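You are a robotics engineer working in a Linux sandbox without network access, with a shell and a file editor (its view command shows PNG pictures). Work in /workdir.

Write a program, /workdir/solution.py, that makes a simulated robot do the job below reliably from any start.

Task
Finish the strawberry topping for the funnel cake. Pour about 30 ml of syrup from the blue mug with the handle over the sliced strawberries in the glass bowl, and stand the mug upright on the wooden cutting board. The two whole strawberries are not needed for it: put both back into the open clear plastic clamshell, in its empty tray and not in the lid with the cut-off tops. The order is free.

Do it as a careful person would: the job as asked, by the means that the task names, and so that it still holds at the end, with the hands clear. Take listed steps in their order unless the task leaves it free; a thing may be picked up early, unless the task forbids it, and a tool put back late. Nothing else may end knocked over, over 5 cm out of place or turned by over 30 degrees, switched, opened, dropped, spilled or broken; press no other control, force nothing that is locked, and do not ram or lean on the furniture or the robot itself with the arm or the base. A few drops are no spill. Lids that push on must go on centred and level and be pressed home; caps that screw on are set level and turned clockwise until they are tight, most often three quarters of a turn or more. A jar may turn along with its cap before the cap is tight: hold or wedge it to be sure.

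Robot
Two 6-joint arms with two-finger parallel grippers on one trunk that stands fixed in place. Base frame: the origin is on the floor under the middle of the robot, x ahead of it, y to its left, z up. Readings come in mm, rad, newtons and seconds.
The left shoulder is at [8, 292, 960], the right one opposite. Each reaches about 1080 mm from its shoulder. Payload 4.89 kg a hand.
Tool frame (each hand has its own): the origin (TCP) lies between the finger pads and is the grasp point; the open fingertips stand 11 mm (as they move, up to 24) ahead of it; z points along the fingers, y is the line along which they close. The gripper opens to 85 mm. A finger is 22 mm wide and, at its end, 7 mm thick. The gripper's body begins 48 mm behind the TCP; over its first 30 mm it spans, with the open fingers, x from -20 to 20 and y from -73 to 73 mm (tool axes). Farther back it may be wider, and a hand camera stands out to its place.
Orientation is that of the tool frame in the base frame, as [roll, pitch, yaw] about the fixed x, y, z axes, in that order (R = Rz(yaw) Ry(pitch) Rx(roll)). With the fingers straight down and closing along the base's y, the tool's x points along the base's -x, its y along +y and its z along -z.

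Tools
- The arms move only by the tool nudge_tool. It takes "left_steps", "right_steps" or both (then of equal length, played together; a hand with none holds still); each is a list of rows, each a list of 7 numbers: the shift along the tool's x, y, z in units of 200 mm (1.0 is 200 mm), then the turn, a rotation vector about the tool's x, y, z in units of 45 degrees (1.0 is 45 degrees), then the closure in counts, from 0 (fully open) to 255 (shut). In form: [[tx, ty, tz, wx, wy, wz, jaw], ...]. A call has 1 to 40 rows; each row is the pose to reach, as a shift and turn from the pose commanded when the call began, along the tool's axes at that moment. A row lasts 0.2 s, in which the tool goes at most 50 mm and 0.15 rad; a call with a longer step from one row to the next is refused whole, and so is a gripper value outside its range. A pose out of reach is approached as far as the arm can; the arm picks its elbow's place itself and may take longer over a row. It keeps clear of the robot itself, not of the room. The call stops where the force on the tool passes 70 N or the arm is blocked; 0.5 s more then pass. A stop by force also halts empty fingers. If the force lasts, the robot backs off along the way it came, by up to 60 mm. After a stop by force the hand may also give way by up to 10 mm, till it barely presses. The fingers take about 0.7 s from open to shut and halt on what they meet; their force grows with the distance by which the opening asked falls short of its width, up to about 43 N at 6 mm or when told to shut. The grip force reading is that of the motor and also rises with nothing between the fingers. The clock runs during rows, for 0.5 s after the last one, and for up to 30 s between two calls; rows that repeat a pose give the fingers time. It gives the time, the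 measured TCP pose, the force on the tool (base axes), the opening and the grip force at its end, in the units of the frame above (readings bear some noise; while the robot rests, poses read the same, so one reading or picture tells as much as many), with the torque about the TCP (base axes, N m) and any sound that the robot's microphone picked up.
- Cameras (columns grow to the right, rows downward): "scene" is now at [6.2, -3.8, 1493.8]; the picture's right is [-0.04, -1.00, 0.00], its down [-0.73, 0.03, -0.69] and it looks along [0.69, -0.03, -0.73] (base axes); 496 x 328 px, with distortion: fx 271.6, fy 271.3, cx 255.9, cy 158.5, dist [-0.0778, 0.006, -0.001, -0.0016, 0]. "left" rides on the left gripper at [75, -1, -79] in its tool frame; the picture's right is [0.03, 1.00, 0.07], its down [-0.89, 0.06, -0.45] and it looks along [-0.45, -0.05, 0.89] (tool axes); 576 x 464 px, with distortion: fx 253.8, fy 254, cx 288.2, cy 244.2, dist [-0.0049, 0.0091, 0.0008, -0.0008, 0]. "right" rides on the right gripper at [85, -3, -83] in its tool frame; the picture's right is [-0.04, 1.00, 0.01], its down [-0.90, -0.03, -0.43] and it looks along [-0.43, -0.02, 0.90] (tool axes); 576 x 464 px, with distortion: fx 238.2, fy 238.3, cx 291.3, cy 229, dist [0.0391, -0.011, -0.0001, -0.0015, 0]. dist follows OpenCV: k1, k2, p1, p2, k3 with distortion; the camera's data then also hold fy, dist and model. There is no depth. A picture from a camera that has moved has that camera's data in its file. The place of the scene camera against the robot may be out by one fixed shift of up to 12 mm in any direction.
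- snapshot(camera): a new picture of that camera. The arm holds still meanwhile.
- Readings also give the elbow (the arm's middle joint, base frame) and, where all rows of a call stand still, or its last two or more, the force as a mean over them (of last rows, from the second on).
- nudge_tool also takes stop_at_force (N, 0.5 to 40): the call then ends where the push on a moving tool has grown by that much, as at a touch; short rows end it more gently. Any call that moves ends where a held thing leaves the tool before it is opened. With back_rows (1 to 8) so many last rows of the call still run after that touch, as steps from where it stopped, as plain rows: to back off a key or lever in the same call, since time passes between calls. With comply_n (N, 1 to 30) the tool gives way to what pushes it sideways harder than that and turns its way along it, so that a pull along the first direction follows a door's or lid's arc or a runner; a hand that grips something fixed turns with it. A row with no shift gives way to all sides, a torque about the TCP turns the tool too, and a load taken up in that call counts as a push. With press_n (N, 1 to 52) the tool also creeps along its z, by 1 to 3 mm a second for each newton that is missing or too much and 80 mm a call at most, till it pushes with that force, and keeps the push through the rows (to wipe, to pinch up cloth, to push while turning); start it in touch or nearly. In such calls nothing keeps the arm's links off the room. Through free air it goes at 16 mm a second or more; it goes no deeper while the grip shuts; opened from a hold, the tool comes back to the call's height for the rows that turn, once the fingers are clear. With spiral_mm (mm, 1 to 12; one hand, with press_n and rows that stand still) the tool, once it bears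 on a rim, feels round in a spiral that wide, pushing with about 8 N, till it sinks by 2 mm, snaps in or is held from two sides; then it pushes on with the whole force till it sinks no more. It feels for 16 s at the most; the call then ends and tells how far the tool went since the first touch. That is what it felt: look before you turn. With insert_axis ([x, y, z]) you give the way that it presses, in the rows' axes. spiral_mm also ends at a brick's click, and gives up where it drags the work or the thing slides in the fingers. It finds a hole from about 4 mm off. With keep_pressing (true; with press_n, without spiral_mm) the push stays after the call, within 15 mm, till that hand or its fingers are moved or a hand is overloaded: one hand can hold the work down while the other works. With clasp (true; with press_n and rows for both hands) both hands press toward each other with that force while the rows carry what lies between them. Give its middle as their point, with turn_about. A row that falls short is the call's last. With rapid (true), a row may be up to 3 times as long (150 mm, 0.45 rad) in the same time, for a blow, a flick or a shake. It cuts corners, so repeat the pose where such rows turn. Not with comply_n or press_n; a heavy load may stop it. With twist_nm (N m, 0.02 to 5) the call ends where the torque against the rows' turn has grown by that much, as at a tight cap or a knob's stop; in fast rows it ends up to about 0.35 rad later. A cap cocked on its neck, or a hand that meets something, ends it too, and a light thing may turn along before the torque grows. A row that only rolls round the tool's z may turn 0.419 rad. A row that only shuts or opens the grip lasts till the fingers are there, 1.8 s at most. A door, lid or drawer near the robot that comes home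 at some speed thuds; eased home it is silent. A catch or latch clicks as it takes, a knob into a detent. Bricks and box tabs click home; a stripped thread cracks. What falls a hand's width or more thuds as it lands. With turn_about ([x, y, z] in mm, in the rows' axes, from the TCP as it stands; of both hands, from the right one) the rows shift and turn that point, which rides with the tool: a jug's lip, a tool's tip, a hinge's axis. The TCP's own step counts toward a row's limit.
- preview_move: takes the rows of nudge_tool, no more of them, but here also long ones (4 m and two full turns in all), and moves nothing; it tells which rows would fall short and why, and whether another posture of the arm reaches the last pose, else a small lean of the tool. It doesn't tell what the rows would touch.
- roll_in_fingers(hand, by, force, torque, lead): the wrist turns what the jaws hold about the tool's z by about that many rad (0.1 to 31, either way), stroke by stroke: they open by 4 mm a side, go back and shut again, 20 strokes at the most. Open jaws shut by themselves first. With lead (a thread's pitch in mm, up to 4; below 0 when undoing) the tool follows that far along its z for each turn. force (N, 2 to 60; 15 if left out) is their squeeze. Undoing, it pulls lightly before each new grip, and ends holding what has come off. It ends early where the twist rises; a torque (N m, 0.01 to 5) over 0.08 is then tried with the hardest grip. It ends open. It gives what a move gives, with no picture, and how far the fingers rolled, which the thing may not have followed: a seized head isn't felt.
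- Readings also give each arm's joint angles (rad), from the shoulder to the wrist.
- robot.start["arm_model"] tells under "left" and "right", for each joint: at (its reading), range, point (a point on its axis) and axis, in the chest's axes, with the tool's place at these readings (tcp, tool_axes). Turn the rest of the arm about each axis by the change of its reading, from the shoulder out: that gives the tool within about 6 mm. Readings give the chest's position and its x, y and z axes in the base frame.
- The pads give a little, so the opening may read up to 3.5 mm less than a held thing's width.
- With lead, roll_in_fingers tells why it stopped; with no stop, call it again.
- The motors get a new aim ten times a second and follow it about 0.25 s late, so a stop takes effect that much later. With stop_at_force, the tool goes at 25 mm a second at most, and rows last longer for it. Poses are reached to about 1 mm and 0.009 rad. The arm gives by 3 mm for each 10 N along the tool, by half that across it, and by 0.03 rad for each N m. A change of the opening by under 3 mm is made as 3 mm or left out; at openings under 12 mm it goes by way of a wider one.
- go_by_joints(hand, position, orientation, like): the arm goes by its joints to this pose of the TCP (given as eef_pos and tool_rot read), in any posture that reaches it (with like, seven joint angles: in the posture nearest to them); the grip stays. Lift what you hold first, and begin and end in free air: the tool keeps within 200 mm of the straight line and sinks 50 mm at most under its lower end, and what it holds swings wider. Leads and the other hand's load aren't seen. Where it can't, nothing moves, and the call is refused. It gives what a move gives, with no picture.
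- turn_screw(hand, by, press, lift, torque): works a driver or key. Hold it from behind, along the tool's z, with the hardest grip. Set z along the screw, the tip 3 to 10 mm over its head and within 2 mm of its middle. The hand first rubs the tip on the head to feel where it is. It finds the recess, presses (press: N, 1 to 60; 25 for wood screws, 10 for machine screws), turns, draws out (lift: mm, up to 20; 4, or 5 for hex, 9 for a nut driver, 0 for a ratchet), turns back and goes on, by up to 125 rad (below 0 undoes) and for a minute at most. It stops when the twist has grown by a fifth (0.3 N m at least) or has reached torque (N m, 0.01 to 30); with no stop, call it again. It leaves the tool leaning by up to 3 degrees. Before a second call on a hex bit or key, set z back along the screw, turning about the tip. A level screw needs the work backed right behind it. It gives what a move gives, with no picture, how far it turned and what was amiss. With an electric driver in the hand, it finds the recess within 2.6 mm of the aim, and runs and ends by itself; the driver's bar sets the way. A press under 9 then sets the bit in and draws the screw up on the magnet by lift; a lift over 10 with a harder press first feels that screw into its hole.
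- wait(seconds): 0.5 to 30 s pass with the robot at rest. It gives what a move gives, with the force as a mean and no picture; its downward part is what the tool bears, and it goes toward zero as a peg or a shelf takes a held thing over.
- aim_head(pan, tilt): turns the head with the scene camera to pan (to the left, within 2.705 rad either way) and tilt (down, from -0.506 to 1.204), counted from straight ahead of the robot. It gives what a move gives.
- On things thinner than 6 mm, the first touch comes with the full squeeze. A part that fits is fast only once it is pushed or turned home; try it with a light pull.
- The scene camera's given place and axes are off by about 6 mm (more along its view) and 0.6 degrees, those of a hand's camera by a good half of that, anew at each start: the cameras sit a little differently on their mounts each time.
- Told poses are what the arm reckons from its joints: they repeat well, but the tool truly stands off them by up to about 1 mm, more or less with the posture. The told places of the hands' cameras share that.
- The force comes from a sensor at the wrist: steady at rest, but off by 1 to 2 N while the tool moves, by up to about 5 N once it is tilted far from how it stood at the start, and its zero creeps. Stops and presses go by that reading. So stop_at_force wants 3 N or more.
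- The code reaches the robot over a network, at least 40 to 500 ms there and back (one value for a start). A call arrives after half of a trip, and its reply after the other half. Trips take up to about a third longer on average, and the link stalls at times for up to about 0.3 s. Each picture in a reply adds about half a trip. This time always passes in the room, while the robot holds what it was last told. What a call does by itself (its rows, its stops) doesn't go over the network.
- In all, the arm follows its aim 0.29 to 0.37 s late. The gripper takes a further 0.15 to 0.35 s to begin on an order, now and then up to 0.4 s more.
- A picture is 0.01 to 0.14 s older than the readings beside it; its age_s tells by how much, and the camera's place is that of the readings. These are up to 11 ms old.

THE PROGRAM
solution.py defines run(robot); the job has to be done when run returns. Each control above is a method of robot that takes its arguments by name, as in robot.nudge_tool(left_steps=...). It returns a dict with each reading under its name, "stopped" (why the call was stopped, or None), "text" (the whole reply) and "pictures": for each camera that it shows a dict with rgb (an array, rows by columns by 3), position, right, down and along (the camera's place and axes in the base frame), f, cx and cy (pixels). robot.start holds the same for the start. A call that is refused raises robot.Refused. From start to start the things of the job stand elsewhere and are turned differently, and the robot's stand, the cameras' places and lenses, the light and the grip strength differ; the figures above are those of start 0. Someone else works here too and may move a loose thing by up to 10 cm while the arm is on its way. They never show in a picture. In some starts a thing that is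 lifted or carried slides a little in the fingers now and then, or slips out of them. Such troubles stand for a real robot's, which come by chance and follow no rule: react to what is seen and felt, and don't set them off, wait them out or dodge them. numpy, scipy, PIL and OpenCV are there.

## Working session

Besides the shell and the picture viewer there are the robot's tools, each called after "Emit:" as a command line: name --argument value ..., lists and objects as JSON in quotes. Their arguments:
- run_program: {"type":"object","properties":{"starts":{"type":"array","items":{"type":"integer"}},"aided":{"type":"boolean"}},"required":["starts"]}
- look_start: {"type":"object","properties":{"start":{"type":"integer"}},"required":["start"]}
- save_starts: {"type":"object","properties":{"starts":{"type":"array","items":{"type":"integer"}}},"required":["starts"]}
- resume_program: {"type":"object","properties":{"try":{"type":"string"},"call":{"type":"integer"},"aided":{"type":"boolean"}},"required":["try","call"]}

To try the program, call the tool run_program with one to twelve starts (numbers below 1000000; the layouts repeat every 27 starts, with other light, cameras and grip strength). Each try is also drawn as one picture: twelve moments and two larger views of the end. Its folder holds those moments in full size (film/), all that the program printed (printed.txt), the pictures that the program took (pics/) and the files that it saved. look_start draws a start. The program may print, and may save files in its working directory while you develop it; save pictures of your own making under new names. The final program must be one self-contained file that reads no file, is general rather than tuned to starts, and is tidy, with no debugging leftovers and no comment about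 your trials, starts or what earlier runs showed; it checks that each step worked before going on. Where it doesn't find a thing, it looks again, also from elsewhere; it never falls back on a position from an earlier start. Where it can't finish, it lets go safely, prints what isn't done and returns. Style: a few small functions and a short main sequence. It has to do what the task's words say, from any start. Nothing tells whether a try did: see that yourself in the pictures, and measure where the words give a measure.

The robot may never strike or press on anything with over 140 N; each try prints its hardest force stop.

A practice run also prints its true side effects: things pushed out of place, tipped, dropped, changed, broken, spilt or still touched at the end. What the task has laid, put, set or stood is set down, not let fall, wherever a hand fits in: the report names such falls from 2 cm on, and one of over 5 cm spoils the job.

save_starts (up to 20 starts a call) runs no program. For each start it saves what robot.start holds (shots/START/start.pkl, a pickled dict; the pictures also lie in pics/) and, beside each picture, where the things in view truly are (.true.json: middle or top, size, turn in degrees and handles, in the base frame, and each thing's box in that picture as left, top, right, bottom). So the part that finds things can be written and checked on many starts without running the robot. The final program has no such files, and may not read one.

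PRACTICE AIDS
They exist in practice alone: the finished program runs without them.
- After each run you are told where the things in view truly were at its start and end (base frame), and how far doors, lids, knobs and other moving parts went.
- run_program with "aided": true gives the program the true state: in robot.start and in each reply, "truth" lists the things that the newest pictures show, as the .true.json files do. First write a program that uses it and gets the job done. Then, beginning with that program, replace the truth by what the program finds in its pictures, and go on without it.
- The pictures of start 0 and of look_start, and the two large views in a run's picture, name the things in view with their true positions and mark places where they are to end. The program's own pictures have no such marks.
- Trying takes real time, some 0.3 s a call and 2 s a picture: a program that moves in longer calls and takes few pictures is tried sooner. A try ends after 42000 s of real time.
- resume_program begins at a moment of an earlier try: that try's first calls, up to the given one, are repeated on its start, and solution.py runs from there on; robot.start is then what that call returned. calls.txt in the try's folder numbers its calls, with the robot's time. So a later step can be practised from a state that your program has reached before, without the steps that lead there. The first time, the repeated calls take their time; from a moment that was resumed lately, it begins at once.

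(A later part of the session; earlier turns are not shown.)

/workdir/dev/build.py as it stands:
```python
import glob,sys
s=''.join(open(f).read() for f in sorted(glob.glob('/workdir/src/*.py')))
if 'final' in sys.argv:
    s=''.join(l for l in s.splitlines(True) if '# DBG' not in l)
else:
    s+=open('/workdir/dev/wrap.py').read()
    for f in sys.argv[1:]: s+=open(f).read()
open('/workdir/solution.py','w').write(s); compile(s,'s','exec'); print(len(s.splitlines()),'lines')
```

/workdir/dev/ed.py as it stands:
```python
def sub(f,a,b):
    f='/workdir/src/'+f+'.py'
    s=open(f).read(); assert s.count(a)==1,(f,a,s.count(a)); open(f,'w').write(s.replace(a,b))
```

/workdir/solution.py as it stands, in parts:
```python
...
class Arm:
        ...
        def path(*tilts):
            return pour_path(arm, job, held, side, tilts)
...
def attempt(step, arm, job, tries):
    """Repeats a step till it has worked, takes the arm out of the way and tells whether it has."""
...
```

Emit:
run_program --starts '[380,383,386,389,391,394,395,397,398,400]'

```text
start 380: the program crashed; ended at 3 s after 1 calls; force stops 0; side effects: none; picture: runs/036_start380/film.png
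truly, at the start (base frame, mm): mug middle [414.0, -450.0, 944.0], turned 93.0 degrees; glass bowl middle [796.0, -201.0, 940.0], turned -97.0 degrees; cutting board top [706.0, -221.0, 914.0], turned -97.0 degrees; strawberry middle [522.0, -54.0, 909.0], turned -97.0 degrees; strawberry clamshell middle [1033.0, 179.0, 915.0], turned 19.0 degrees; strawberry middle [525.0, 52.0, 917.0], turned 3.0 degrees; strawberry slice middle [757.0, -237.0, 960.0], turned -128.0 degrees; strawberry slice middle [780.0, -234.0, 955.0], turned 4.0 degrees; strawberry slice middle [779.0, -200.0, 950.0], turned -8.0 degrees; strawberry slice middle [768.0, -179.0, 952.0], turned 150.0 degrees; strawberry slice middle [801.0, -235.0, 952.0], turned -39.0 degrees; strawberry slice middle [793.0, -197.0, 956.0], turned -89.0 degrees
truly, at the end (base frame, mm): mug middle [414.0, -450.0, 944.0], turned 93.0 degrees; glass bowl middle [796.0, -201.0, 940.0], turned -97.0 degrees; cutting board top [706.0, -221.0, 914.0], turned -97.0 degrees; strawberry middle [522.0, -54.0, 909.0], turned -97.0 degrees; strawberry clamshell middle [1033.0, 179.0, 915.0], turned 19.0 degrees; strawberry middle [525.0, 52.0, 917.0], turned 3.0 degrees; strawberry slice middle [757.0, -237.0, 960.0], turned -128.0 degrees; strawberry slice middle [780.0, -234.0, 955.0], turned 4.0 degrees; strawberry slice middle [779.0, -200.0, 950.0], turned -8.0 degrees; strawberry slice middle [768.0, -179.0, 952.0], turned 150.0 degrees; strawberry slice middle [801.0, -235.0, 952.0], turned -39.0 degrees; strawberry slice middle [793.0, -197.0, 956.0], turned -89.0 degrees
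Traceback (most recent call last):
  File "solution.py", line 992, in run
    if attempt(look_around, right, job):
       ~~~~~~~^^^^^^^^^^^^^^^^^^^^^^^^^
TypeError: attempt() missing 1 required positional argument: 'tries'

start 383: the program crashed; ended at 3 s after 1 calls; force stops 0; side effects: none; picture: runs/036_start383/film.png
truly, at the start (base frame, mm): mug middle [448.0, -424.0, 956.0], turned 157.0 degrees; glass bowl middle [817.0, -209.0, 952.0], turned -97.0 degrees; cutting board top [727.0, -228.0, 926.0], turned -97.0 degrees; strawberry middle [544.0, -61.0, 921.0], turned -97.0 degrees; strawberry clamshell middle [759.0, 226.0, 928.0], turned 116.0 degrees; strawberry middle [520.0, 148.0, 929.0], turned 56.0 degrees; strawberry slice middle [778.0, -245.0, 972.0], turned -128.0 degrees; strawberry slice middle [777.0, -202.0, 966.0], turned -7.0 degrees; strawberry slice middle [784.0, -226.0, 965.0], turned 62.0 degrees; strawberry slice middle [789.0, -187.0, 964.0], turned 150.0 degrees; strawberry slice middle [802.0, -241.0, 967.0], turned 4.0 degrees; strawberry slice middle [801.0, -208.0, 962.0], turned -8.0 degrees; strawberry slice middle [814.0, -204.0, 968.0], turned -89.0 degrees; strawberry slice middle [805.0, -174.0, 958.0], turned -54.0 degrees; strawberry slice middle [823.0, -242.0, 964.0], turned -39.0 degrees; strawberry slice middle [820.0, -182.0, 965.0], turned 103.0 degrees
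truly, at the end (base frame, mm): mug middle [448.0, -424.0, 956.0], turned 157.0 degrees; glass bowl middle [817.0, -209.0, 952.0], turned -97.0 degrees; cutting board top [727.0, -228.0, 926.0], turned -97.0 degrees; strawberry middle [544.0, -61.0, 921.0], turned -97.0 degrees; strawberry clamshell middle [759.0, 226.0, 928.0], turned 116.0 degrees; strawberry middle [520.0, 148.0, 929.0], turned 56.0 degrees; strawberry slice middle [778.0, -245.0, 972.0], turned -128.0 degrees; strawberry slice middle [777.0, -202.0, 966.0], turned -7.0 degrees; strawberry slice middle [784.0, -226.0, 965.0], turned 62.0 degrees; strawberry slice middle [789.0, -187.0, 964.0], turned 150.0 degrees; strawberry slice middle [802.0, -241.0, 967.0], turned 4.0 degrees; strawberry slice middle [801.0, -208.0, 962.0], turned -8.0 degrees; strawberry slice middle [814.0, -204.0, 968.0], turned -89.0 degrees; strawberry slice middle [805.0, -174.0, 958.0], turned -54.0 degrees; strawberry top middle [659.0, 343.0, 930.0], turned 79.0 degrees; strawberry top middle [634.0, 337.0, 918.0], turned 95.0 degrees
Traceback (most recent call last):
  File "solution.py", line 992, in run
    if attempt(look_around, right, job):
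       ~~~~~~~^^^^^^^^^^^^^^^^^^^^^^^^^
TypeError: attempt() missing 1 required positional argument: 'tries'

start 386: the program crashed; ended at 4 s after 1 calls; force stops 0; side effects: none; picture: runs/036_start386/film.png
truly, at the start (base frame, mm): mug middle [605.0, -447.0, 952.0], turned -27.0 degrees; glass bowl middle [868.0, -143.0, 948.0], turned -93.0 degrees; cutting board top [780.0, -168.0, 922.0], turned -93.0 degrees; strawberry middle [586.0, -13.0, 917.0], turned -93.0 degrees; strawberry clamshell middle [945.0, 225.0, 923.0], turned 10.0 degrees; strawberry middle [723.0, 133.0, 925.0], turned -145.0 degrees
truly, at the end (base frame, mm): mug middle [605.0, -447.0, 952.0], turned -27.0 degrees; glass bowl middle [868.0, -143.0, 948.0], turned -93.0 degrees; cutting board top [780.0, -168.0, 922.0], turned -93.0 degrees; strawberry middle [586.0, -13.0, 917.0], turned -93.0 degrees; strawberry clamshell middle [945.0, 225.0, 923.0], turned 10.0 degrees; strawberry middle [723.0, 133.0, 925.0], turned -145.0 degrees
Traceback (most recent call last):
  File "solution.py", line 992, in run
    if attempt(look_around, right, job):
       ~~~~~~~^^^^^^^^^^^^^^^^^^^^^^^^^
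TypeError: attempt() missing 1 required positional argument: 'tries'

start 389: the program crashed; ended at 3 s after 1 calls; force stops 0; side effects: none; picture: runs/036_start389/film.png
truly, at the start (base frame, mm): mug middle [565.0, -312.0, 940.0], turned 159.0 degrees; glass bowl middle [853.0, -122.0, 936.0], turned -89.0 degrees; cutting board top [766.0, -152.0, 910.0], turned -89.0 degrees; strawberry middle [563.0, -10.0, 905.0], turned -89.0 degrees; strawberry clamshell middle [751.0, 335.0, 911.0], turned -68.0 degrees; strawberry middle [505.0, 20.0, 913.0], turned -25.0 degrees; strawberry slice middle [818.0, -162.0, 956.0], turned -121.0 degrees; strawberry slice middle [811.0, -120.0, 950.0], turned 1.0 degrees; strawberry slice middle [842.0, -156.0, 951.0], turned 11.0 degrees; strawberry slice middle [822.0, -103.0, 948.0], turned 158.0 degrees; strawberry slice middle [836.0, -123.0, 946.0], turned -1.0 degrees
truly, at the end (base frame, mm): mug middle [565.0, -312.0, 940.0], turned 159.0 degrees; glass bowl middle [853.0, -122.0, 936.0], turned -89.0 degrees; cutting board top [766.0, -152.0, 910.0], turned -89.0 degrees; strawberry middle [563.0, -10.0, 905.0], turned -89.0 degrees; strawberry clamshell middle [751.0, 335.0, 911.0], turned -68.0 degrees; strawberry middle [505.0, 20.0, 913.0], turned -25.0 degrees; strawberry slice middle [818.0, -162.0, 956.0], turned -121.0 degrees; strawberry slice middle [811.0, -120.0, 950.0], turned 1.0 degrees; strawberry slice middle [842.0, -156.0, 951.0], turned 11.0 degrees; strawberry slice middle [822.0, -103.0, 948.0], turned 158.0 degrees; strawberry slice middle [836.0, -123.0, 946.0], turned -1.0 degrees
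Traceback (most recent call last):
  File "solution.py", line 992, in run
    if attempt(look_around, right, job):
       ~~~~~~~^^^^^^^^^^^^^^^^^^^^^^^^^
TypeError: attempt() missing 1 required positional argument: 'tries'

start 391: the program crashed; ended at 3 s after 1 calls; force stops 0; side effects: none; picture: runs/036_start391/film.png
truly, at the start (base frame, mm): mug middle [574.0, -522.0, 954.0], turned -138.0 degrees; glass bowl middle [840.0, -111.0, 949.0], turned -84.0 degrees; cutting board top [756.0, -149.0, 924.0], turned -84.0 degrees; strawberry middle [541.0, -26.0, 919.0], turned -84.0 degrees; strawberry clamshell middle [894.0, 346.0, 925.0], turned 25.0 degrees; strawberry middle [485.0, 242.0, 927.0], turned -176.0 degrees; strawberry slice middle [810.0, -155.0, 970.0], turned -116.0 degrees
truly, at the end (base frame, mm): mug middle [574.0, -522.0, 954.0], turned -138.0 degrees; glass bowl middle [840.0, -111.0, 949.0], turned -84.0 degrees; cutting board top [756.0, -149.0, 924.0], turned -84.0 degrees; strawberry middle [541.0, -26.0, 919.0], turned -84.0 degrees; strawberry clamshell middle [894.0, 346.0, 925.0], turned 25.0 degrees; strawberry middle [485.0, 242.0, 927.0], turned -176.0 degrees; strawberry slice middle [810.0, -155.0, 970.0], turned -116.0 degrees; tea towel middle [758.0, 581.0, 909.0], its own corners [[580.0, 678.0, 907.0], [583.0, 674.0, 909.0], [589.0, 675.0, 910.0], [594.0, 676.0, 912.0]], 27% lying open
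Traceback (most recent call last):
  File "solution.py", line 992, in run
    if attempt(look_around, right, job):
       ~~~~~~~^^^^^^^^^^^^^^^^^^^^^^^^^
TypeError: attempt() missing 1 required positional argument: 'tries'

start 394: the program crashed; ended at 3 s after 1 calls; force stops 0; side effects: none; picture: runs/036_start394/film.png
truly, at the start (base frame, mm): mug middle [637.0, -161.0, 945.0], turned -55.0 degrees; glass bowl middle [898.0, -70.0, 940.0], turned -84.0 degrees; cutting board top [815.0, -108.0, 915.0], turned -84.0 degrees; strawberry middle [599.0, 15.0, 910.0], turned -84.0 degrees; strawberry clamshell middle [979.0, 404.0, 916.0], turned 139.0 degrees; strawberry middle [791.0, 231.0, 918.0], turned -3.0 degrees
truly, at the end (base frame, mm): mug middle [637.0, -161.0, 945.0], turned -55.0 degrees; glass bowl middle [898.0, -70.0, 940.0], turned -84.0 degrees; cutting board top [815.0, -108.0, 915.0], turned -84.0 degrees; strawberry middle [599.0, 15.0, 910.0], turned -84.0 degrees; strawberry clamshell middle [979.0, 404.0, 916.0], turned 139.0 degrees; strawberry middle [791.0, 231.0, 918.0], turned -3.0 degrees
Traceback (most recent call last):
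  File "solution.py", line 992, in run
    if attempt(look_around, right, job):
       ~~~~~~~^^^^^^^^^^^^^^^^^^^^^^^^^
TypeError: attempt() missing 1 required positional argument: 'tries'

start 395: the program crashed; ended at 3 s after 1 calls; force stops 0; side effects: none; picture: runs/036_start395/film.png
truly, at the start (base frame, mm): mug middle [503.0, -121.0, 949.0], turned 25.0 degrees; glass bowl middle [865.0, -35.0, 944.0], turned -85.0 degrees; cutting board top [780.0, -71.0, 919.0], turned -85.0 degrees; strawberry middle [568.0, 56.0, 914.0], turned -85.0 degrees; strawberry clamshell middle [694.0, 396.0, 920.0], turned -64.0 degrees; strawberry middle [505.0, 124.0, 922.0], turned -130.0 degrees; strawberry top middle [716.0, 265.0, 909.0], turned -73.0 degrees; strawberry top middle [738.0, 314.0, 912.0], turned -73.0 degrees; strawberry top middle [735.0, 246.0, 908.0], turned -67.0 degrees; strawberry top middle [737.0, 283.0, 908.0], turned -17.0 degrees; clamshell lid middle [749.0, 282.0, 914.0], turned to 180.0 degrees (shut 0.0, open 180.0); strawberry top middle [760.0, 268.0, 912.0], turned -94.0 degrees; strawberry top middle [775.0, 304.0, 911.0], turned -80.0 degrees; strawberry top middle [796.0, 280.0, 922.0], turned -99.0 degrees; strawberry top middle [793.0, 339.0, 911.0], turned -84.0 degrees; strawberry top middle [820.0, 288.0, 914.0], turned -81.0 degrees
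truly, at the end (base frame, mm): mug middle [503.0, -121.0, 949.0], turned 25.0 degrees; glass bowl middle [865.0, -35.0, 944.0], turned -85.0 degrees; cutting board top [780.0, -71.0, 919.0], turned -85.0 degrees; strawberry middle [568.0, 56.0, 914.0], turned -85.0 degrees; strawberry clamshell middle [694.0, 396.0, 920.0], turned -64.0 degrees; strawberry middle [505.0, 124.0, 922.0], turned -130.0 degrees
truly, parts that move: clamshell lid turns from 0 (shut) to 180 (open) degrees: 180 at the start, 180 to 180 on the way, 180 at the end
Traceback (most recent call last):
  File "solution.py", line 992, in run
    if attempt(look_around, right, job):
       ~~~~~~~^^^^^^^^^^^^^^^^^^^^^^^^^
TypeError: attempt() missing 1 required positional argument: 'tries'

start 397: the program crashed; ended at 3 s after 1 calls; force stops 0; side effects: none; picture: runs/036_start397/film.png
truly, at the start (base frame, mm): mug middle [515.0, -274.0, 950.0], turned 147.0 degrees; glass bowl middle [851.0, -271.0, 945.0], turned -96.0 degrees; cutting board top [761.0, -291.0, 920.0], turned -96.0 degrees; strawberry middle [576.0, -125.0, 915.0], turned -96.0 degrees; strawberry clamshell middle [973.0, 114.0, 921.0], turned -176.0 degrees; strawberry middle [462.0, -126.0, 923.0], turned -176.0 degrees
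truly, at the end (base frame, mm): mug middle [515.0, -274.0, 950.0], turned 147.0 degrees; glass bowl middle [851.0, -271.0, 945.0], turned -96.0 degrees; cutting board top [761.0, -291.0, 920.0], turned -96.0 degrees; strawberry middle [576.0, -125.0, 915.0], turned -96.0 degrees; strawberry clamshell middle [973.0, 114.0, 921.0], turned -176.0 degrees; strawberry middle [462.0, -126.0, 923.0], turned -176.0 degrees
Traceback (most recent call last):
  File "solution.py", line 992, in run
    if attempt(look_around, right, job):
       ~~~~~~~^^^^^^^^^^^^^^^^^^^^^^^^^
TypeError: attempt() missing 1 required positional argument: 'tries'

start 398: the program crashed; ended at 4 s after 1 calls; force stops 0; side effects: none; picture: runs/036_start398/film.png
truly, at the start (base frame, mm): mug middle [510.0, -535.0, 941.0], turned 6.0 degrees; glass bowl middle [843.0, -256.0, 937.0], turned -94.0 degrees; cutting board top [754.0, -279.0, 911.0], turned -94.0 degrees; strawberry middle [563.0, -120.0, 906.0], turned -94.0 degrees; strawberry clamshell middle [796.0, 130.0, 912.0], turned 130.0 degrees; strawberry middle [611.0, -216.0, 914.0], turned -133.0 degrees
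truly, at the end (base frame, mm): mug middle [510.0, -535.0, 941.0], turned 6.0 degrees; glass bowl middle [843.0, -256.0, 937.0], turned -94.0 degrees; cutting board top [754.0, -279.0, 911.0], turned -94.0 degrees; strawberry middle [563.0, -120.0, 906.0], turned -94.0 degrees; strawberry clamshell middle [796.0, 130.0, 912.0], turned 130.0 degrees; strawberry middle [611.0, -216.0, 914.0], turned -133.0 degrees
Traceback (most recent call last):
  File "solution.py", line 992, in run
    if attempt(look_around, right, job):
       ~~~~~~~^^^^^^^^^^^^^^^^^^^^^^^^^
TypeError: attempt() missing 1 required positional argument: 'tries'

start 400: the program crashed; ended at 3 s after 1 calls; force stops 0; side effects: none; picture: runs/036_start400/film.png
truly, at the start (base frame, mm): mug middle [537.0, -522.0, 947.0], turned -10.0 degrees; glass bowl middle [882.0, -199.0, 943.0], turned -95.0 degrees; cutting board top [793.0, -220.0, 917.0], turned -95.0 degrees; strawberry middle [605.0, -58.0, 912.0], turned -95.0 degrees; strawberry clamshell middle [785.0, 188.0, 918.0], turned 22.0 degrees; strawberry middle [551.0, -132.0, 920.0], turned -1.0 degrees
truly, at the end (base frame, mm): mug middle [537.0, -522.0, 947.0], turned -10.0 degrees; glass bowl middle [882.0, -199.0, 943.0], turned -95.0 degrees; cutting board top [793.0, -220.0, 917.0], turned -95.0 degrees; strawberry middle [605.0, -58.0, 912.0], turned -95.0 degrees; strawberry clamshell middle [785.0, 188.0, 918.0], turned 22.0 degrees; strawberry middle [551.0, -132.0, 920.0], turned -1.0 degrees
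Traceback (most recent call last):
  File "solution.py", line 992, in run
    if attempt(look_around, right, job):
       ~~~~~~~^^^^^^^^^^^^^^^^^^^^^^^^^
TypeError: attempt() missing 1 required positional argument: 'tries'
```

```bash
cd /workdir && grep -n "def attempt" -A32 src/f_pack.py; grep -n "attempt(" src/*.py; ls dev | head -100
```

```text
216:def attempt(step, arm, job, tries):
217-    """Repeats a step till it has worked, takes the arm out of the way and tells whether it has."""
218-    done = False
219-    while tries > 0 and not done:
220-        try:
221-            step(arm, job)
222-            done = True
223-        except (Trouble, arm.robot.Refused) as trouble:
224-            print("Trouble:", trouble)
225-            note('TROUBLE', trouble)  # DBG
226-            tries -= 3 if isinstance(trouble, NotFound) else 1
227-            let_go(arm)
228-    arm.park()
229-    return done
230-
231-
232-def run(robot):
233-    left, right = Arm(robot, "left"), Arm(robot, "right")
234-    job = SimpleNamespace(counter=COUNTER, board=None, bowl=None, mug=None, spot=None, tray=None,
235-                          full=None, syrup=None, portions=0, taken=0, obstacles=[])
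236-    steps = [(pack_berries, left), (serve_syrup, right)]
237-    left.park()
238-    if attempt(look_around, right, job):
239-        for tries in (5, 2):
240-            steps = [(step, arm) for step, arm in steps if not attempt(step, arm, job, tries)]
241-    for step, _ in steps:
242-        print("Not done:", step.__doc__)
src/f_pack.py:216:def attempt(step, arm, job, tries):
src/f_pack.py:238:    if attempt(look_around, right, job):
src/f_pack.py:240:            steps = [(step, arm) for step, arm in steps if not attempt(step, arm, job, tries)]
base.py
berries_only.py
bowls.pkl
build.py
bw.py
e1.py
e2.py
e3.py
e4.py
e5.py
e6.py
ed.py
first.pkl
g0.py
ik.py
inhand.py
lib.py
lk.py
m.png
m2.png
m20.png
m24.png
mont.py
mugs.pkl
pours.pkl
show.py
solution_final_v10.py
solution_final_v7.py
solution_final_v8.py
solution_final_v9.py
src_v1
src_v10
src_v2
src_v3
src_v4
src_v5
src_v6
src_v7
src_v8
src_v9
t1.py
t10.py
t11.py
t12.py
t13.py
t14.py
t15.py
t16.py
t17.py
t18.py
t19.py
t2.py
t20.py
t21.py
t22.py
t23.py
t24.py
t25.py
t26.py
t27.py
t28.py
t29.py
t3.py
t30.py
t31.py
t32.py
t33.py
t34.py
t35.py
t36.py
t37.py
t38.py
t39.py
t4.py
t40.py
t41.py
t42.py
t43.py
t44.py
t45.py
t46.py
t47.py
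t48.py
t49.py
t5.py
t50.py
t51.py
t52.py
t53.py
t54.py
t55.py
t56.py
t57.py
t6.py
t60.py
t61.py
t62.py
t63.py
t64.py
t65.py
```

```bash
cd /workdir && python3 - <<'E'
import sys
sys.path.insert(0,'dev')
from ed import sub
sub('f_pack','def attempt(step, arm, job, tries):','def attempt(step, arm, job, tries=5):')
E
python3 dev/build.py final && diff dev/solution_final_v9.py solution.py; python3 -m pyflakes solution.py 2>&1 | head; wc -l solution.py; cp solution.py dev/solution_final_v11.py; cp -r src dev/src_v11
```

```text
996 lines
316,319c316,319
< def heaps(view, z):
<     """Middles of the heaps of strawberry pieces."""
<     return [patch.middle for patch in fruit(view, z, 24)
<             if patch.area > 2400 and patch.width > 55 and patch.length < 200]
---
> def heaps(view, z, leaves=True):
>     """Middles of the heaps of strawberry pieces, with their leaves or by their red alone."""
>     pieces = fruit(view, z, 24) if leaves else patches(view, colours(view)[0], z, 10)
>     return [patch.middle for patch in pieces if patch.area > 2400 and patch.width > 55 and patch.length < 200]
520c520
<     slices = [heap for heap in heaps(view, board + 35) if apart(heap, near) < 180]
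---
>     slices = [heap for heap in heaps(view, board + 35, leaves=False) if apart(heap, near) < 180]
python3.13: No module named pyflakes
996 solution.py
```

```bash
cd /workdir && sed -n 1,520p solution.py
```

```text
"""Strawberry topping: pack the berries, pour syrup into the bowl, stand the mug on the board.

The left hand packs the strawberries; the right hand pours, and gauges the amount from the
syrup's level in its camera. Lengths are in mm and angles in rad, in the base frame.
"""
from types import SimpleNamespace

import cv2
import numpy as np
from scipy import ndimage
from scipy.optimize import least_squares
from scipy.spatial.transform import Rotation

POUR_ML = 30.0
ENOUGH_ML = 26.0                      # with less than this in the bowl, more is added
BERRIES = 2

# Sizes of the things.
COUNTER = 900.0                       # a kitchen counter's usual height; the true one is felt
MUG_HEIGHT = 95.0
MUG_RADIUS = 39.0
MUG_HANDLE = 33.0                     # how far it stands out
MUG_GLAZE = 38.4                      # radius at which the pale rim meets the blue outside
MUG_BORE = 35.3                       # inner radius
ML_PER_MM = 3.1                       # syrup that leaves the mug as its level sinks
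BERRY_SIZE = (26.7, 29.7, 37.0)       # thickness, width and length
BOARD_HEIGHT = 18.0
BOWL_HEIGHT = 50.0
BOWL_RADIUS = 63.0
TRAY_RIM = np.array([59.5, 91.5])     # half of its width and length
TRAY_FLOOR = np.array([47.5, 80.0])
TRAY_RIBS = (-50, -25, 0, 25, 50)
TRAY_DEPTH = 33.0
LID_OFFSET = 125.0                    # from the middle of the tray to that of the open lid

# How the hands hold them.
LEAN = np.radians(35)                 # of the fingers, at which the camera looks straight down
SLANT = np.radians(55)                # of the hand against its arm, for looking and pouring
STRAIGHT = 0.08                       # the least slant that the wrist allows
FINGERTIPS = 11.0                     # ahead of the TCP, when open
MUG_GRIP = 24.0                       # TCP below the rim
BERRY_GRIP = 29.0                     # TCP above the counter
BERRY_OPENING = 52                    # of the fingers as they sink round a strawberry
PINCH = 2 / 3                         # opening under its width; from 1 mm on the jaws would dent it
STROKE = 3.5                          # a move of the fingers that is long enough to be made as asked
TOUCH = 0.22                          # N; the least mean grip force that tells of a thing in the fingers
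HOVER = 23.0                          # mug above what it is carried over
LIP_BACK = 10.0                       # lip before the middle of the bowl
CLEARANCE = 21.0                      # mug above the rim of the bowl
OVERTILTS = (0.005, 0.015, 0.025)     # for the syrup that the lip holds back, portion by portion

LOOKOUTS = [(x, y) for x in (370, 500, 800) for y in (-580, -380, -130, 130, 380)]
UP = np.array([0.0, 0.0, 1.0])


class Trouble(Exception):
    """A step did not work out."""


class NotFound(Trouble):
    """A thing was looked for from everywhere, in vain."""


# ---------------------------------------------------------------- geometry

def heading(angle):
    return np.stack([np.cos(angle), np.sin(angle), np.zeros_like(angle)], -1)


def azimuth(v):
    return np.arctan2(v[1], v[0])


def wrap(angle):
    return (angle + np.pi) % (2 * np.pi) - np.pi


def turn(rotvec):
    return Rotation.from_rotvec(rotvec).as_matrix()


def at_height(p, z):
    return np.array([p[0], p[1], z], float)


def apart(a, b):
    """Distance in the horizontal plane."""
    return np.linalg.norm(np.asarray(a)[..., :2] - np.asarray(b)[..., :2], axis=-1)


def circle(n):
    return heading(np.arange(n) * 2 * np.pi / n)


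def grid(centre, half, step):
    """Points of a horizontal square, indexed by x and y."""
    s = np.arange(-half, half + step / 2, step)
    return centre + np.stack(np.meshgrid(s, s, [0.0], indexing="ij"), -1)[:, :, 0]


def tool_axes(toward, lean=LEAN):
    """Fingers down, then leaning toward an azimuth, with the camera on top."""
    return turn(UP * toward) @ turn([0, -lean, 0]) @ np.diag([1.0, -1, -1])


# ---------------------------------------------------------------- pictures

class View:
    """A colour-balanced picture with its camera's geometry."""

    def __init__(self, picture, gains=1.0):
        self.rgb = np.ascontiguousarray(picture["rgb"] * gains, np.float32)
        self.eye = np.array(picture["position"], float)
        self.axes = np.array([picture[k] for k in ("right", "down", "along")], float)
        self.matrix = np.array([[picture["f"], 0, picture["cx"]],
                                [0, picture.get("fy", picture["f"]), picture["cy"]], [0, 0, 1]])
        self.dist = np.array(picture.get("dist", np.zeros(5)), float)

    def pixels(self, points):
        q = (points - self.eye) @ self.axes.T
        depth = np.maximum(q[..., 2], 1e-3)
        x, y = q[..., 0] / depth, q[..., 1] / depth
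        k1, k2, p1, p2, k3 = self.dist
        r2 = np.minimum(x * x + y * y, 4.0)
        radial = 1 + r2 * (k1 + r2 * (k2 + r2 * k3))
        bent = np.stack([x * radial + 2 * p1 * x * y + p2 * (r2 + 2 * x * x),
                         y * radial + 2 * p2 * x * y + p1 * (r2 + 2 * y * y)], -1)
        uv = bent * np.diag(self.matrix)[:2] + self.matrix[:2, 2]
        return np.where((r2 < 4.0)[..., None], uv, -1000.0)

    def rays(self, uv):
        flat = cv2.undistortPoints(np.array(uv, float).reshape(-1, 1, 2), self.matrix, self.dist)
        rays = np.c_[flat[:, 0], np.ones(len(flat))] @ self.axes
        return rays.reshape(np.shape(uv)[:-1] + (3,))

    def meet(self, rays, point, normal=UP):
        """Where rays meet the plane through a point."""
        return self.eye + rays * ((point - self.eye) @ normal / (rays @ normal))[..., None]

    def sample(self, image, points):
        """Values of a one-channel image at points of the room; nan outside the picture."""
        uv = self.pixels(points)
        return ndimage.map_coordinates(np.asarray(image, np.float32), [uv[..., 1], uv[..., 0]],
                                       order=1, cval=np.nan)

    def without(self, point, radius):
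        """The view with a thing in the hand blanked out."""
        sight = (point - self.eye) / np.linalg.norm(point - self.eye)
        ring = self.pixels(point + radius * np.cross(sight, circle(24) @ self.axes))
        cv2.fillConvexPoly(self.rgb, ring.astype(np.int32), (0, 0, 0))
        return self


def colour_gains(picture):
    """Gains that make the stone counter grey."""
    view = View(picture)
    stone = grid(np.array([650.0, 0.0, COUNTER]), 250, 10) * [1, 2.4, 1]
    rgb = np.stack([view.sample(view.rgb[..., k], stone).ravel() for k in range(3)], -1)
    rgb = rgb[rgb[:, 1] > np.nanmedian(rgb[:, 1]) * 0.8] + 1
    return np.median(rgb.mean(1, keepdims=True) / rgb, axis=0)


# ---------------------------------------------------------------- seeing the mug

def volume(depth):
    """Millilitres in the upright mug when the syrup stands this far below the rim."""
    return ML_PER_MM * (MUG_HEIGHT - depth)


def brim_tilt(millilitres):
    """The tilt at which so much syrup just comes up to the lip."""
    def held(tilt):
        x = np.clip(1 - np.linspace(0, MUG_HEIGHT, 1000) / np.tan(tilt) / MUG_BORE, -1, 1)
        return np.mean(np.arccos(x) - x * np.sqrt(1 - x * x)) / np.pi * volume(0)

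    tilts = np.radians(np.arange(80, 5, -0.5))
    return np.interp(millilitres, [held(tilt) for tilt in tilts], tilts)


def dark_pools(view, rim_z):
    """Middles of the dark patches that could be syrup in a mug, the largest first."""
    green = cv2.GaussianBlur(view.rgb[..., 1], (0, 0), 1.0)
    dark = ndimage.binary_opening(green < 0.3 * np.percentile(green, 70), iterations=2)
    labels, count = ndimage.label(dark)
    pools = []
    for blob in (labels == k + 1 for k in range(count)):
        rows, cols = np.nonzero(blob)
        if blob[[0, -1]].any() or blob[:, [0, -1]].any():
            continue
        points = view.meet(view.rays(np.c_[cols, rows]), UP * (rim_z - MUG_HEIGHT / 2))
        hull = cv2.convexHull(points[:, :2].astype(np.float32))
        middle, sides, _ = cv2.minAreaRect(hull)
        if min(sides) > 15 and 40 < max(sides) < 105:
            pools.append((min(sides), at_height(middle, rim_z - MUG_HEIGHT / 2)))
    return [middle for _, middle in sorted(pools, key=lambda pool: -pool[0])]


def syrup_edge(view, pool):
    """Rays to the line where the dark syrup meets the pale wall."""
    pixel = np.linalg.norm(pool - view.eye) / view.matrix[0, 0]
    radii = np.arange(10, 62, pixel / 10)
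    points = []
    for direction in circle(120):
        green = view.sample(view.rgb[..., 1], pool + radii[:, None] * direction)
        dark = np.median(green[radii < 20])
        lit = np.flatnonzero(green > dark + 0.25 * (np.nanpercentile(green, 85) - dark))
        if len(lit) == 0 or not 50 < lit[0] < len(radii) - 50:
            continue
        light = green[lit[0] - 35:lit[0] + 35] ** 2.2
        half = (light[:10].mean() + light[-10:].mean()) / 2
        points.append(pool + radii[lit[0] - 35 + np.sum(light < half)] * direction)
    return np.reshape(points, (-1, 3)) - view.eye


def rim_edge(view, pool, rim_z):
    """Rays to the line where the pale rim meets the blue glaze."""
    red = np.log(view.rgb[..., 0] + 10)
    around = circle(120)

    def fall(points, directions):
        step = view.sample(red, points - 0.7 * directions) - view.sample(red, points + 0.7 * directions)
        return np.nan_to_num(step)

    middles = grid(at_height(pool, rim_z), 10, 1.0).reshape(-1, 1, 1, 3)
    heights = np.arange(-22, 22.1, 2.0).reshape(1, -1, 1, 1)
    centres = middles + heights * UP
    score = np.clip(fall(centres + MUG_GLAZE * around[::3], around[::3]), -0.25, 0.25).mean(-1)
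    centre = centres.reshape(-1, 3)[score.argmax()]
    near = centre + np.arange(-1.5, 1.51, 0.05)[:, None, None] * around + MUG_GLAZE * around
    steps = ndimage.gaussian_filter1d(fall(near, around), 3, axis=0)
    points = near[steps.argmax(0), np.arange(len(around))]
    return points[steps.max(0) > 0.08] - view.eye


def fit_mug(view, pool, rim_z):
    """The mug's rim, axis and depth to the syrup, from a picture that looks down into it."""
    syrup = syrup_edge(view, pool)
    if len(syrup) < 70:
        return None
    rim = rim_edge(view, pool, rim_z)

    def unpack(x):
        axis = np.array([x[3], x[4], 100.0])
        return x[:3], axis / np.linalg.norm(axis), x[5]

    def misfit(x):
        top, axis, depth = unpack(x)
        shore = view.meet(syrup, top - depth * axis) - top
        return np.r_[np.linalg.norm(view.meet(rim, top, axis) - top, axis=1) - MUG_GLAZE,
                     np.linalg.norm(np.cross(shore, axis), axis=1) - MUG_BORE]

    fit = least_squares(misfit, [pool[0], pool[1], rim_z, 0, 0, MUG_HEIGHT / 2], loss="soft_l1")
    fit = least_squares(misfit, fit.x, loss="cauchy", f_scale=0.2)
    close = np.abs(fit.fun) < 0.6
    top, axis, depth = unpack(fit.x)
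    if min(close[:len(rim)].sum(), close[len(rim):].sum()) < 55 or not 5 < depth < MUG_HEIGHT + 5:
        return None
    return SimpleNamespace(top=top, axis=axis, depth=depth, handle=handle_azimuth(view, top))


def handle_azimuth(view, top):
    """Where a narrow blue bar stands out from the mug."""
    rgb = np.log(cv2.GaussianBlur(view.rgb, (0, 0), 1.0) + 10)
    blue = rgb[..., 2] - rgb[..., :2].mean(-1)
    out = circle(180)[:, None, :]
    bar = top + out * np.arange(48, 68, 2.0)[:, None] - 15 * UP

    def strip(*offsets):
        return np.mean([view.sample(blue, bar + s * np.cross(UP, out)) for s in offsets], axis=(0, 2))

    score = np.nan_to_num(strip(-4, 0, 4) - np.maximum(strip(10, 13), strip(-10, -13)))
    return azimuth(out[score.argmax(), 0])


# ---------------------------------------------------------------- seeing the other things

def colours(view):
    """Masks of strawberry red, of fruit with its leaves, and of wood."""
    r, g, b = np.moveaxis(cv2.GaussianBlur(view.rgb, (0, 0), 0.8), -1, 0)
    hue = np.degrees(np.arctan2(np.sqrt(3) * (g - b), 2 * r - g - b))
    coloured = np.maximum(r, g) > 1.3 * b + 7
    tan = hue[coloured & (hue > 19) & (r > g)]
    red_limit = np.clip(np.median(tan) - 12, 15, 22) if len(tan) > 5000 else 22
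    red = (r > 1.35 * g + 6) & (r > 1.2 * b) & (hue < red_limit)
    labels, _ = ndimage.label(coloured & (r > g) & ~red)
    wood = (labels > 0) & (np.bincount(labels.ravel())[labels] > 1000)
    return red, red | coloured & ~wood, wood


def patches(view, mask, z, join):
    """Outlines of a mask on the plane at a height, with gaps of up to join bridged."""
    plan = grid(np.array([800.0, 50.0, z]), 650, 1.5)
    inside = view.sample(mask, plan) > 0.5
    labels, _ = ndimage.label(ndimage.distance_transform_edt(~inside, 1.5) <= join / 2)
    found = []
    for label, box in enumerate(ndimage.find_objects(labels), 1):
        points = plan[box][(labels[box] == label) & inside[box]]
        hull = cv2.convexHull(points[:, :2].astype(np.float32))
        m = cv2.moments(hull)
        if m["m00"] > 150:
            spread, axes = np.linalg.eigh([[m["mu20"], m["mu11"]], [m["mu11"], m["mu02"]]])
            width, length = 4 * np.sqrt(spread / m["m00"])
            found.append(SimpleNamespace(
                middle=np.array([m["m10"] / m["m00"], m["m01"] / m["m00"], z]), hull=hull, points=points,
                area=len(points) * 1.5 ** 2, width=width, length=length, along=azimuth(axes[:, 1])))
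    return sorted(found, key=lambda patch: -patch.area)


def fruit(view, z, join=8):
    """The patches of strawberry, with their leaves."""
    red, whole, _ = colours(view)
    return [patch for patch in patches(view, whole, z, join)
            if patch.width > 17 and view.sample(red, patch.points).mean() > 0.12]


def heaps(view, z, leaves=True):
    """Middles of the heaps of strawberry pieces, with their leaves or by their red alone."""
    pieces = fruit(view, z, 24) if leaves else patches(view, colours(view)[0], z, 10)
    return [patch.middle for patch in pieces if patch.area > 2400 and patch.width > 55 and patch.length < 200]


def berries(view, counter):
    """The single strawberries: patches of their size that belong to no heap."""
    piles = heaps(view, counter + 18)
    return [patch for patch in fruit(view, counter + 18) if patch.width < 42 and patch.length < 62
            and all(apart(patch.middle, pile) > 80 for pile in piles)]


def bare_wood(view, z):
    """The points of the cutting board, each with the bare room around it."""
    wood = ndimage.binary_closing(colours(view)[2], iterations=2)
    boards = [patch for patch in patches(view, wood, z, 3) if 220 < patch.width < 450 and patch.length < 650]
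    if not boards:
        return None
    plan = grid(boards[0].middle, 260, 2.0)
    room = ndimage.distance_transform_edt(view.sample(wood, plan) > 0.5, 2.0)
    return SimpleNamespace(middle=boards[0].middle, hull=boards[0].hull, points=plan[room > 0], room=room[room > 0])


def inset(board, p):
    """How far a point lies inside the board's edge; below 0 outside."""
    return cv2.pointPolygonTest(board.hull, (float(p[0]), float(p[1])), True)


def outline(half):
    """Points along the straight sides of a rectangle."""
    corners = np.array([[1, 1], [-1, 1], [-1, -1], [1, -1], [1, 1]]) * half
    return np.concatenate([np.linspace(a, b, 40)[4:-4] for a, b in zip(corners, corners[1:])])


def line_scores(view, centre, lines, yaws, slack):
    """How well a flat figure lies on thin bright lines, for each yaw and each shift in mm."""
    reach, size = 220 + slack, 2 * slack + 1
    grey = cv2.GaussianBlur(np.log(view.rgb.mean(-1) + 10), (0, 0), 0.6)
    plan = np.nan_to_num(view.sample(grey, grid(centre, reach, 1.0)))
    ridges = np.clip(plan - ndimage.median_filter(plan, 9), -0.05, 0.05)
    scores = np.zeros((len(yaws), size, size), np.float32)
    for score, yaw in zip(scores, yaws):
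        for i, j in np.rint(lines @ turn(UP * yaw)[:2, :2].T + reach - slack).astype(int):
            score += ridges[i:i + size, j:j + size]
    return scores


def glass_rim(view, near):
    """The middle of the bowl's rim, which shows as a bright ring inside a dark one."""
    slack = 20
    inner, outer = (line_scores(view, near, radius * circle(180)[:, :2], [0.0], slack)[0]
                    for radius in (BOWL_RADIUS - 3, BOWL_RADIUS - 1))
    i, j = np.unravel_index((inner - outer).argmax(), inner.shape)
    return near + [i - slack, j - slack, 0]


def find_tray(view, tops, counter):
    """The clear tray beside the lid that holds the tops, from the glints along its edges."""
    ribs = [[x, y] for x in np.linspace(-30, 30, 16) for y in TRAY_RIBS]
    floor = np.r_[outline(TRAY_FLOOR), ribs] - [LID_OFFSET, 0]
    rims = np.r_[outline(TRAY_RIM), outline(TRAY_RIM) - [LID_OFFSET, 0]]
    yaws, slack = np.radians(np.arange(360)), 35
    scores = np.max([line_scores(view, at_height(tops, z), floor, yaws, slack)
                     + line_scores(view, at_height(tops, z + TRAY_DEPTH), rims, yaws, slack)
                     for z in counter + np.array([-4, 1, 6])], axis=0)
    scores = (scores - scores.mean()) / (scores.std() + 1e-6)
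    k, i, j = np.unravel_index(scores.argmax(), scores.shape)
    rival = scores[np.abs(wrap(yaws - yaws[k])) > 0.3].max()
    if scores.max() < max(8.5, 1.2 * rival):
        return None
    lid = at_height(tops, counter) + [i - slack, j - slack, 0]
    return SimpleNamespace(middle=lid - LID_OFFSET * heading(yaws[k]), lid=lid, axes=turn(UP * yaws[k]))


def within(points, middle, axes, half):
    """Which points lie over a rectangle."""
    return np.all(np.abs((points - middle) @ axes)[..., :2] < half, axis=-1)


# ---------------------------------------------------------------- the arms

class Arm:
    """One arm, moved through poses (position, axes) in the base frame."""

    def __init__(self, robot, side):
        self.robot, self.side, self.jaw = robot, side, 0
        self.inward = 1 if side == "right" else -1
        self.base = np.array(robot.start["arm_model"][side]["point"][0], float)
        self.read(robot.start)
        picture = robot.start["pictures"][side]
        self.gains = colour_gains(picture)
        self.camera = (picture["position"] - self.p) @ self.R
        self.camera_error = np.zeros(3)
        self.rest = None              # the pose at which the thing in the hand can be left

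    def read(self, reply):
        self.p = np.array(reply[self.side + "_eef_pos"], float)
        self.R = Rotation.from_euler("xyz", reply[self.side + "_tool_rot"]).as_matrix()
        self.gap = reply[self.side + "_finger_gap"]

    def toward(self, p, slant=0.0):
        """The azimuth from the arm's base to a point, turned inward by a slant."""
        return azimuth(p - self.base) + self.inward * slant

    def pinches(self):
        forces = [self.robot.wait(seconds=0.5)[self.side + "_gripper_force"] for _ in range(5)]
        return np.mean(forces) > TOUCH

    def steps(self, poses):
        rows = [[*(p - self.p) @ self.R / 200, *Rotation.from_matrix(self.R.T @ R).as_rotvec() * 4 / np.pi]
                for p, R in poses]
        return {self.side + "_steps": [[*map(float, row), self.jaw] for row in rows]}

    def line(self, p, R=None, step=40.0):
        """Poses along a straight line; the hand turns the way round that its wrist allows."""
        R = self.R if R is None else R
        first, last = (wrap(azimuth(axes[:, 1]) + np.pi / 2 - 2 * self.inward) for axes in (self.R, R))
        swing = UP * (last - first)
        tip = Rotation.from_matrix((turn(swing) @ self.R).T @ R).as_rotvec()
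        count = 1 + int(max(np.linalg.norm(p - self.p) / step, (abs(swing[2]) + np.linalg.norm(tip)) / 0.12))
        return [(self.p + k * (p - self.p), turn(k * swing) @ self.R @ turn(k * tip))
                for k in np.arange(1, count + 1) / count]

    def play(self, poses, **options):
        """Moves through the poses; returns why the arm was stopped, if it was."""
        for k in range(0, len(poses), 40):
            reply = self.robot.nudge_tool(**self.steps(poses[k:k + 40]), **options)
            self.read(reply)
            if reply["stopped"]:
                if "left the tool" in reply["stopped"]:
                    self.rest = None
                return reply["stopped"]
        return None

    def follow(self, poses):
        stopped = self.play(poses)
        if stopped or np.linalg.norm(self.p - poses[-1][0]) > 10:
            raise Trouble(stopped or "a place is out of reach")

    def go(self, p, R=None, step=40.0):
        self.follow(self.line(p, R, step))

    def lower(self, z, force=4.0, step=2.0):
        """Sinks to a height, or till the hand touches something; tells whether it did."""
        return self.play(self.line(at_height(self.p, z), step=step), stop_at_force=force) is not None

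    def reaches(self, p, R):
        poses = self.line(p, R)[::-3][::-1]
        return "fall short" not in self.robot.preview_move(**self.steps(poses))["text"]

    def open_to(self, gap):
        self.jaw = int(np.clip(round(3 * (85 - gap)), 0, 255))
        self.read(self.robot.nudge_tool(**{self.side + "_steps": [[0.0] * 6 + [self.jaw]] * 2}))

    def look(self):
        view = View(self.robot.snapshot(camera=self.side)["pictures"][self.side], self.gains)
        view.eye -= self.R @ self.camera_error
        return view

    def look_from(self, eye, R):
        self.go(eye - R @ self.camera, R)
        return self.look()

    def views_from(self, eye):
        """Views straight down from a point, if in reach; a second slant shows what the fingers hid."""
        for slant in (SLANT, STRAIGHT):
            R = tool_axes(self.toward(eye, slant))
            if self.reaches(eye - R @ self.camera, R):
                yield self.look_from(eye, R)

    def faces(self, p):
        """Whether a point lies on this arm's part of the counter."""
        return p[0] > 320 and abs(p[1] - self.base[1]) < 600

    def behind_pad(self, view, p):
        """Whether a point shows next to one of the open pads, which are as dark as syrup."""
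        pads = view.pixels(self.p + np.outer([-46, 46], self.R[:, 1]))
        return apart(pads, view.pixels(p)).min() < 45

    def survey(self, counter, first):
        """Views from high above, beginning nearest to a point."""
        for place in sorted(filter(self.faces, LOOKOUTS), key=lambda place: apart(place, first)):
            yield from self.views_from(at_height(place, counter + 420))

    def set_down(self, opening):
        """Lowers the thing in the hand onto its resting place, lets go and rises."""
        p, R = self.rest
        self.go(at_height(p, max(self.p[2], p[2] + 15)), R, step=20)
        self.lower(p[2] + 10, step=5)
        self.lower(p[2] - 10, step=1.5)
        self.open_to(opening)
        self.rest = None
        self.go(self.p + 70 * UP, step=12)

    def park(self):
        self.play(self.line(np.array([480, -500 * self.inward, COUNTER + 350]), tool_axes(1.8 * self.inward, 0)))


# ---------------------------------------------------------------- the board and the mug

def see_bowl(view, near, counter):
    """Roughly the middle of the bowl's rim, from the slices nearest to a point."""
    board = counter + BOARD_HEIGHT
    slices = [heap for heap in heaps(view, board + 35, leaves=False) if apart(heap, near) < 180]
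```

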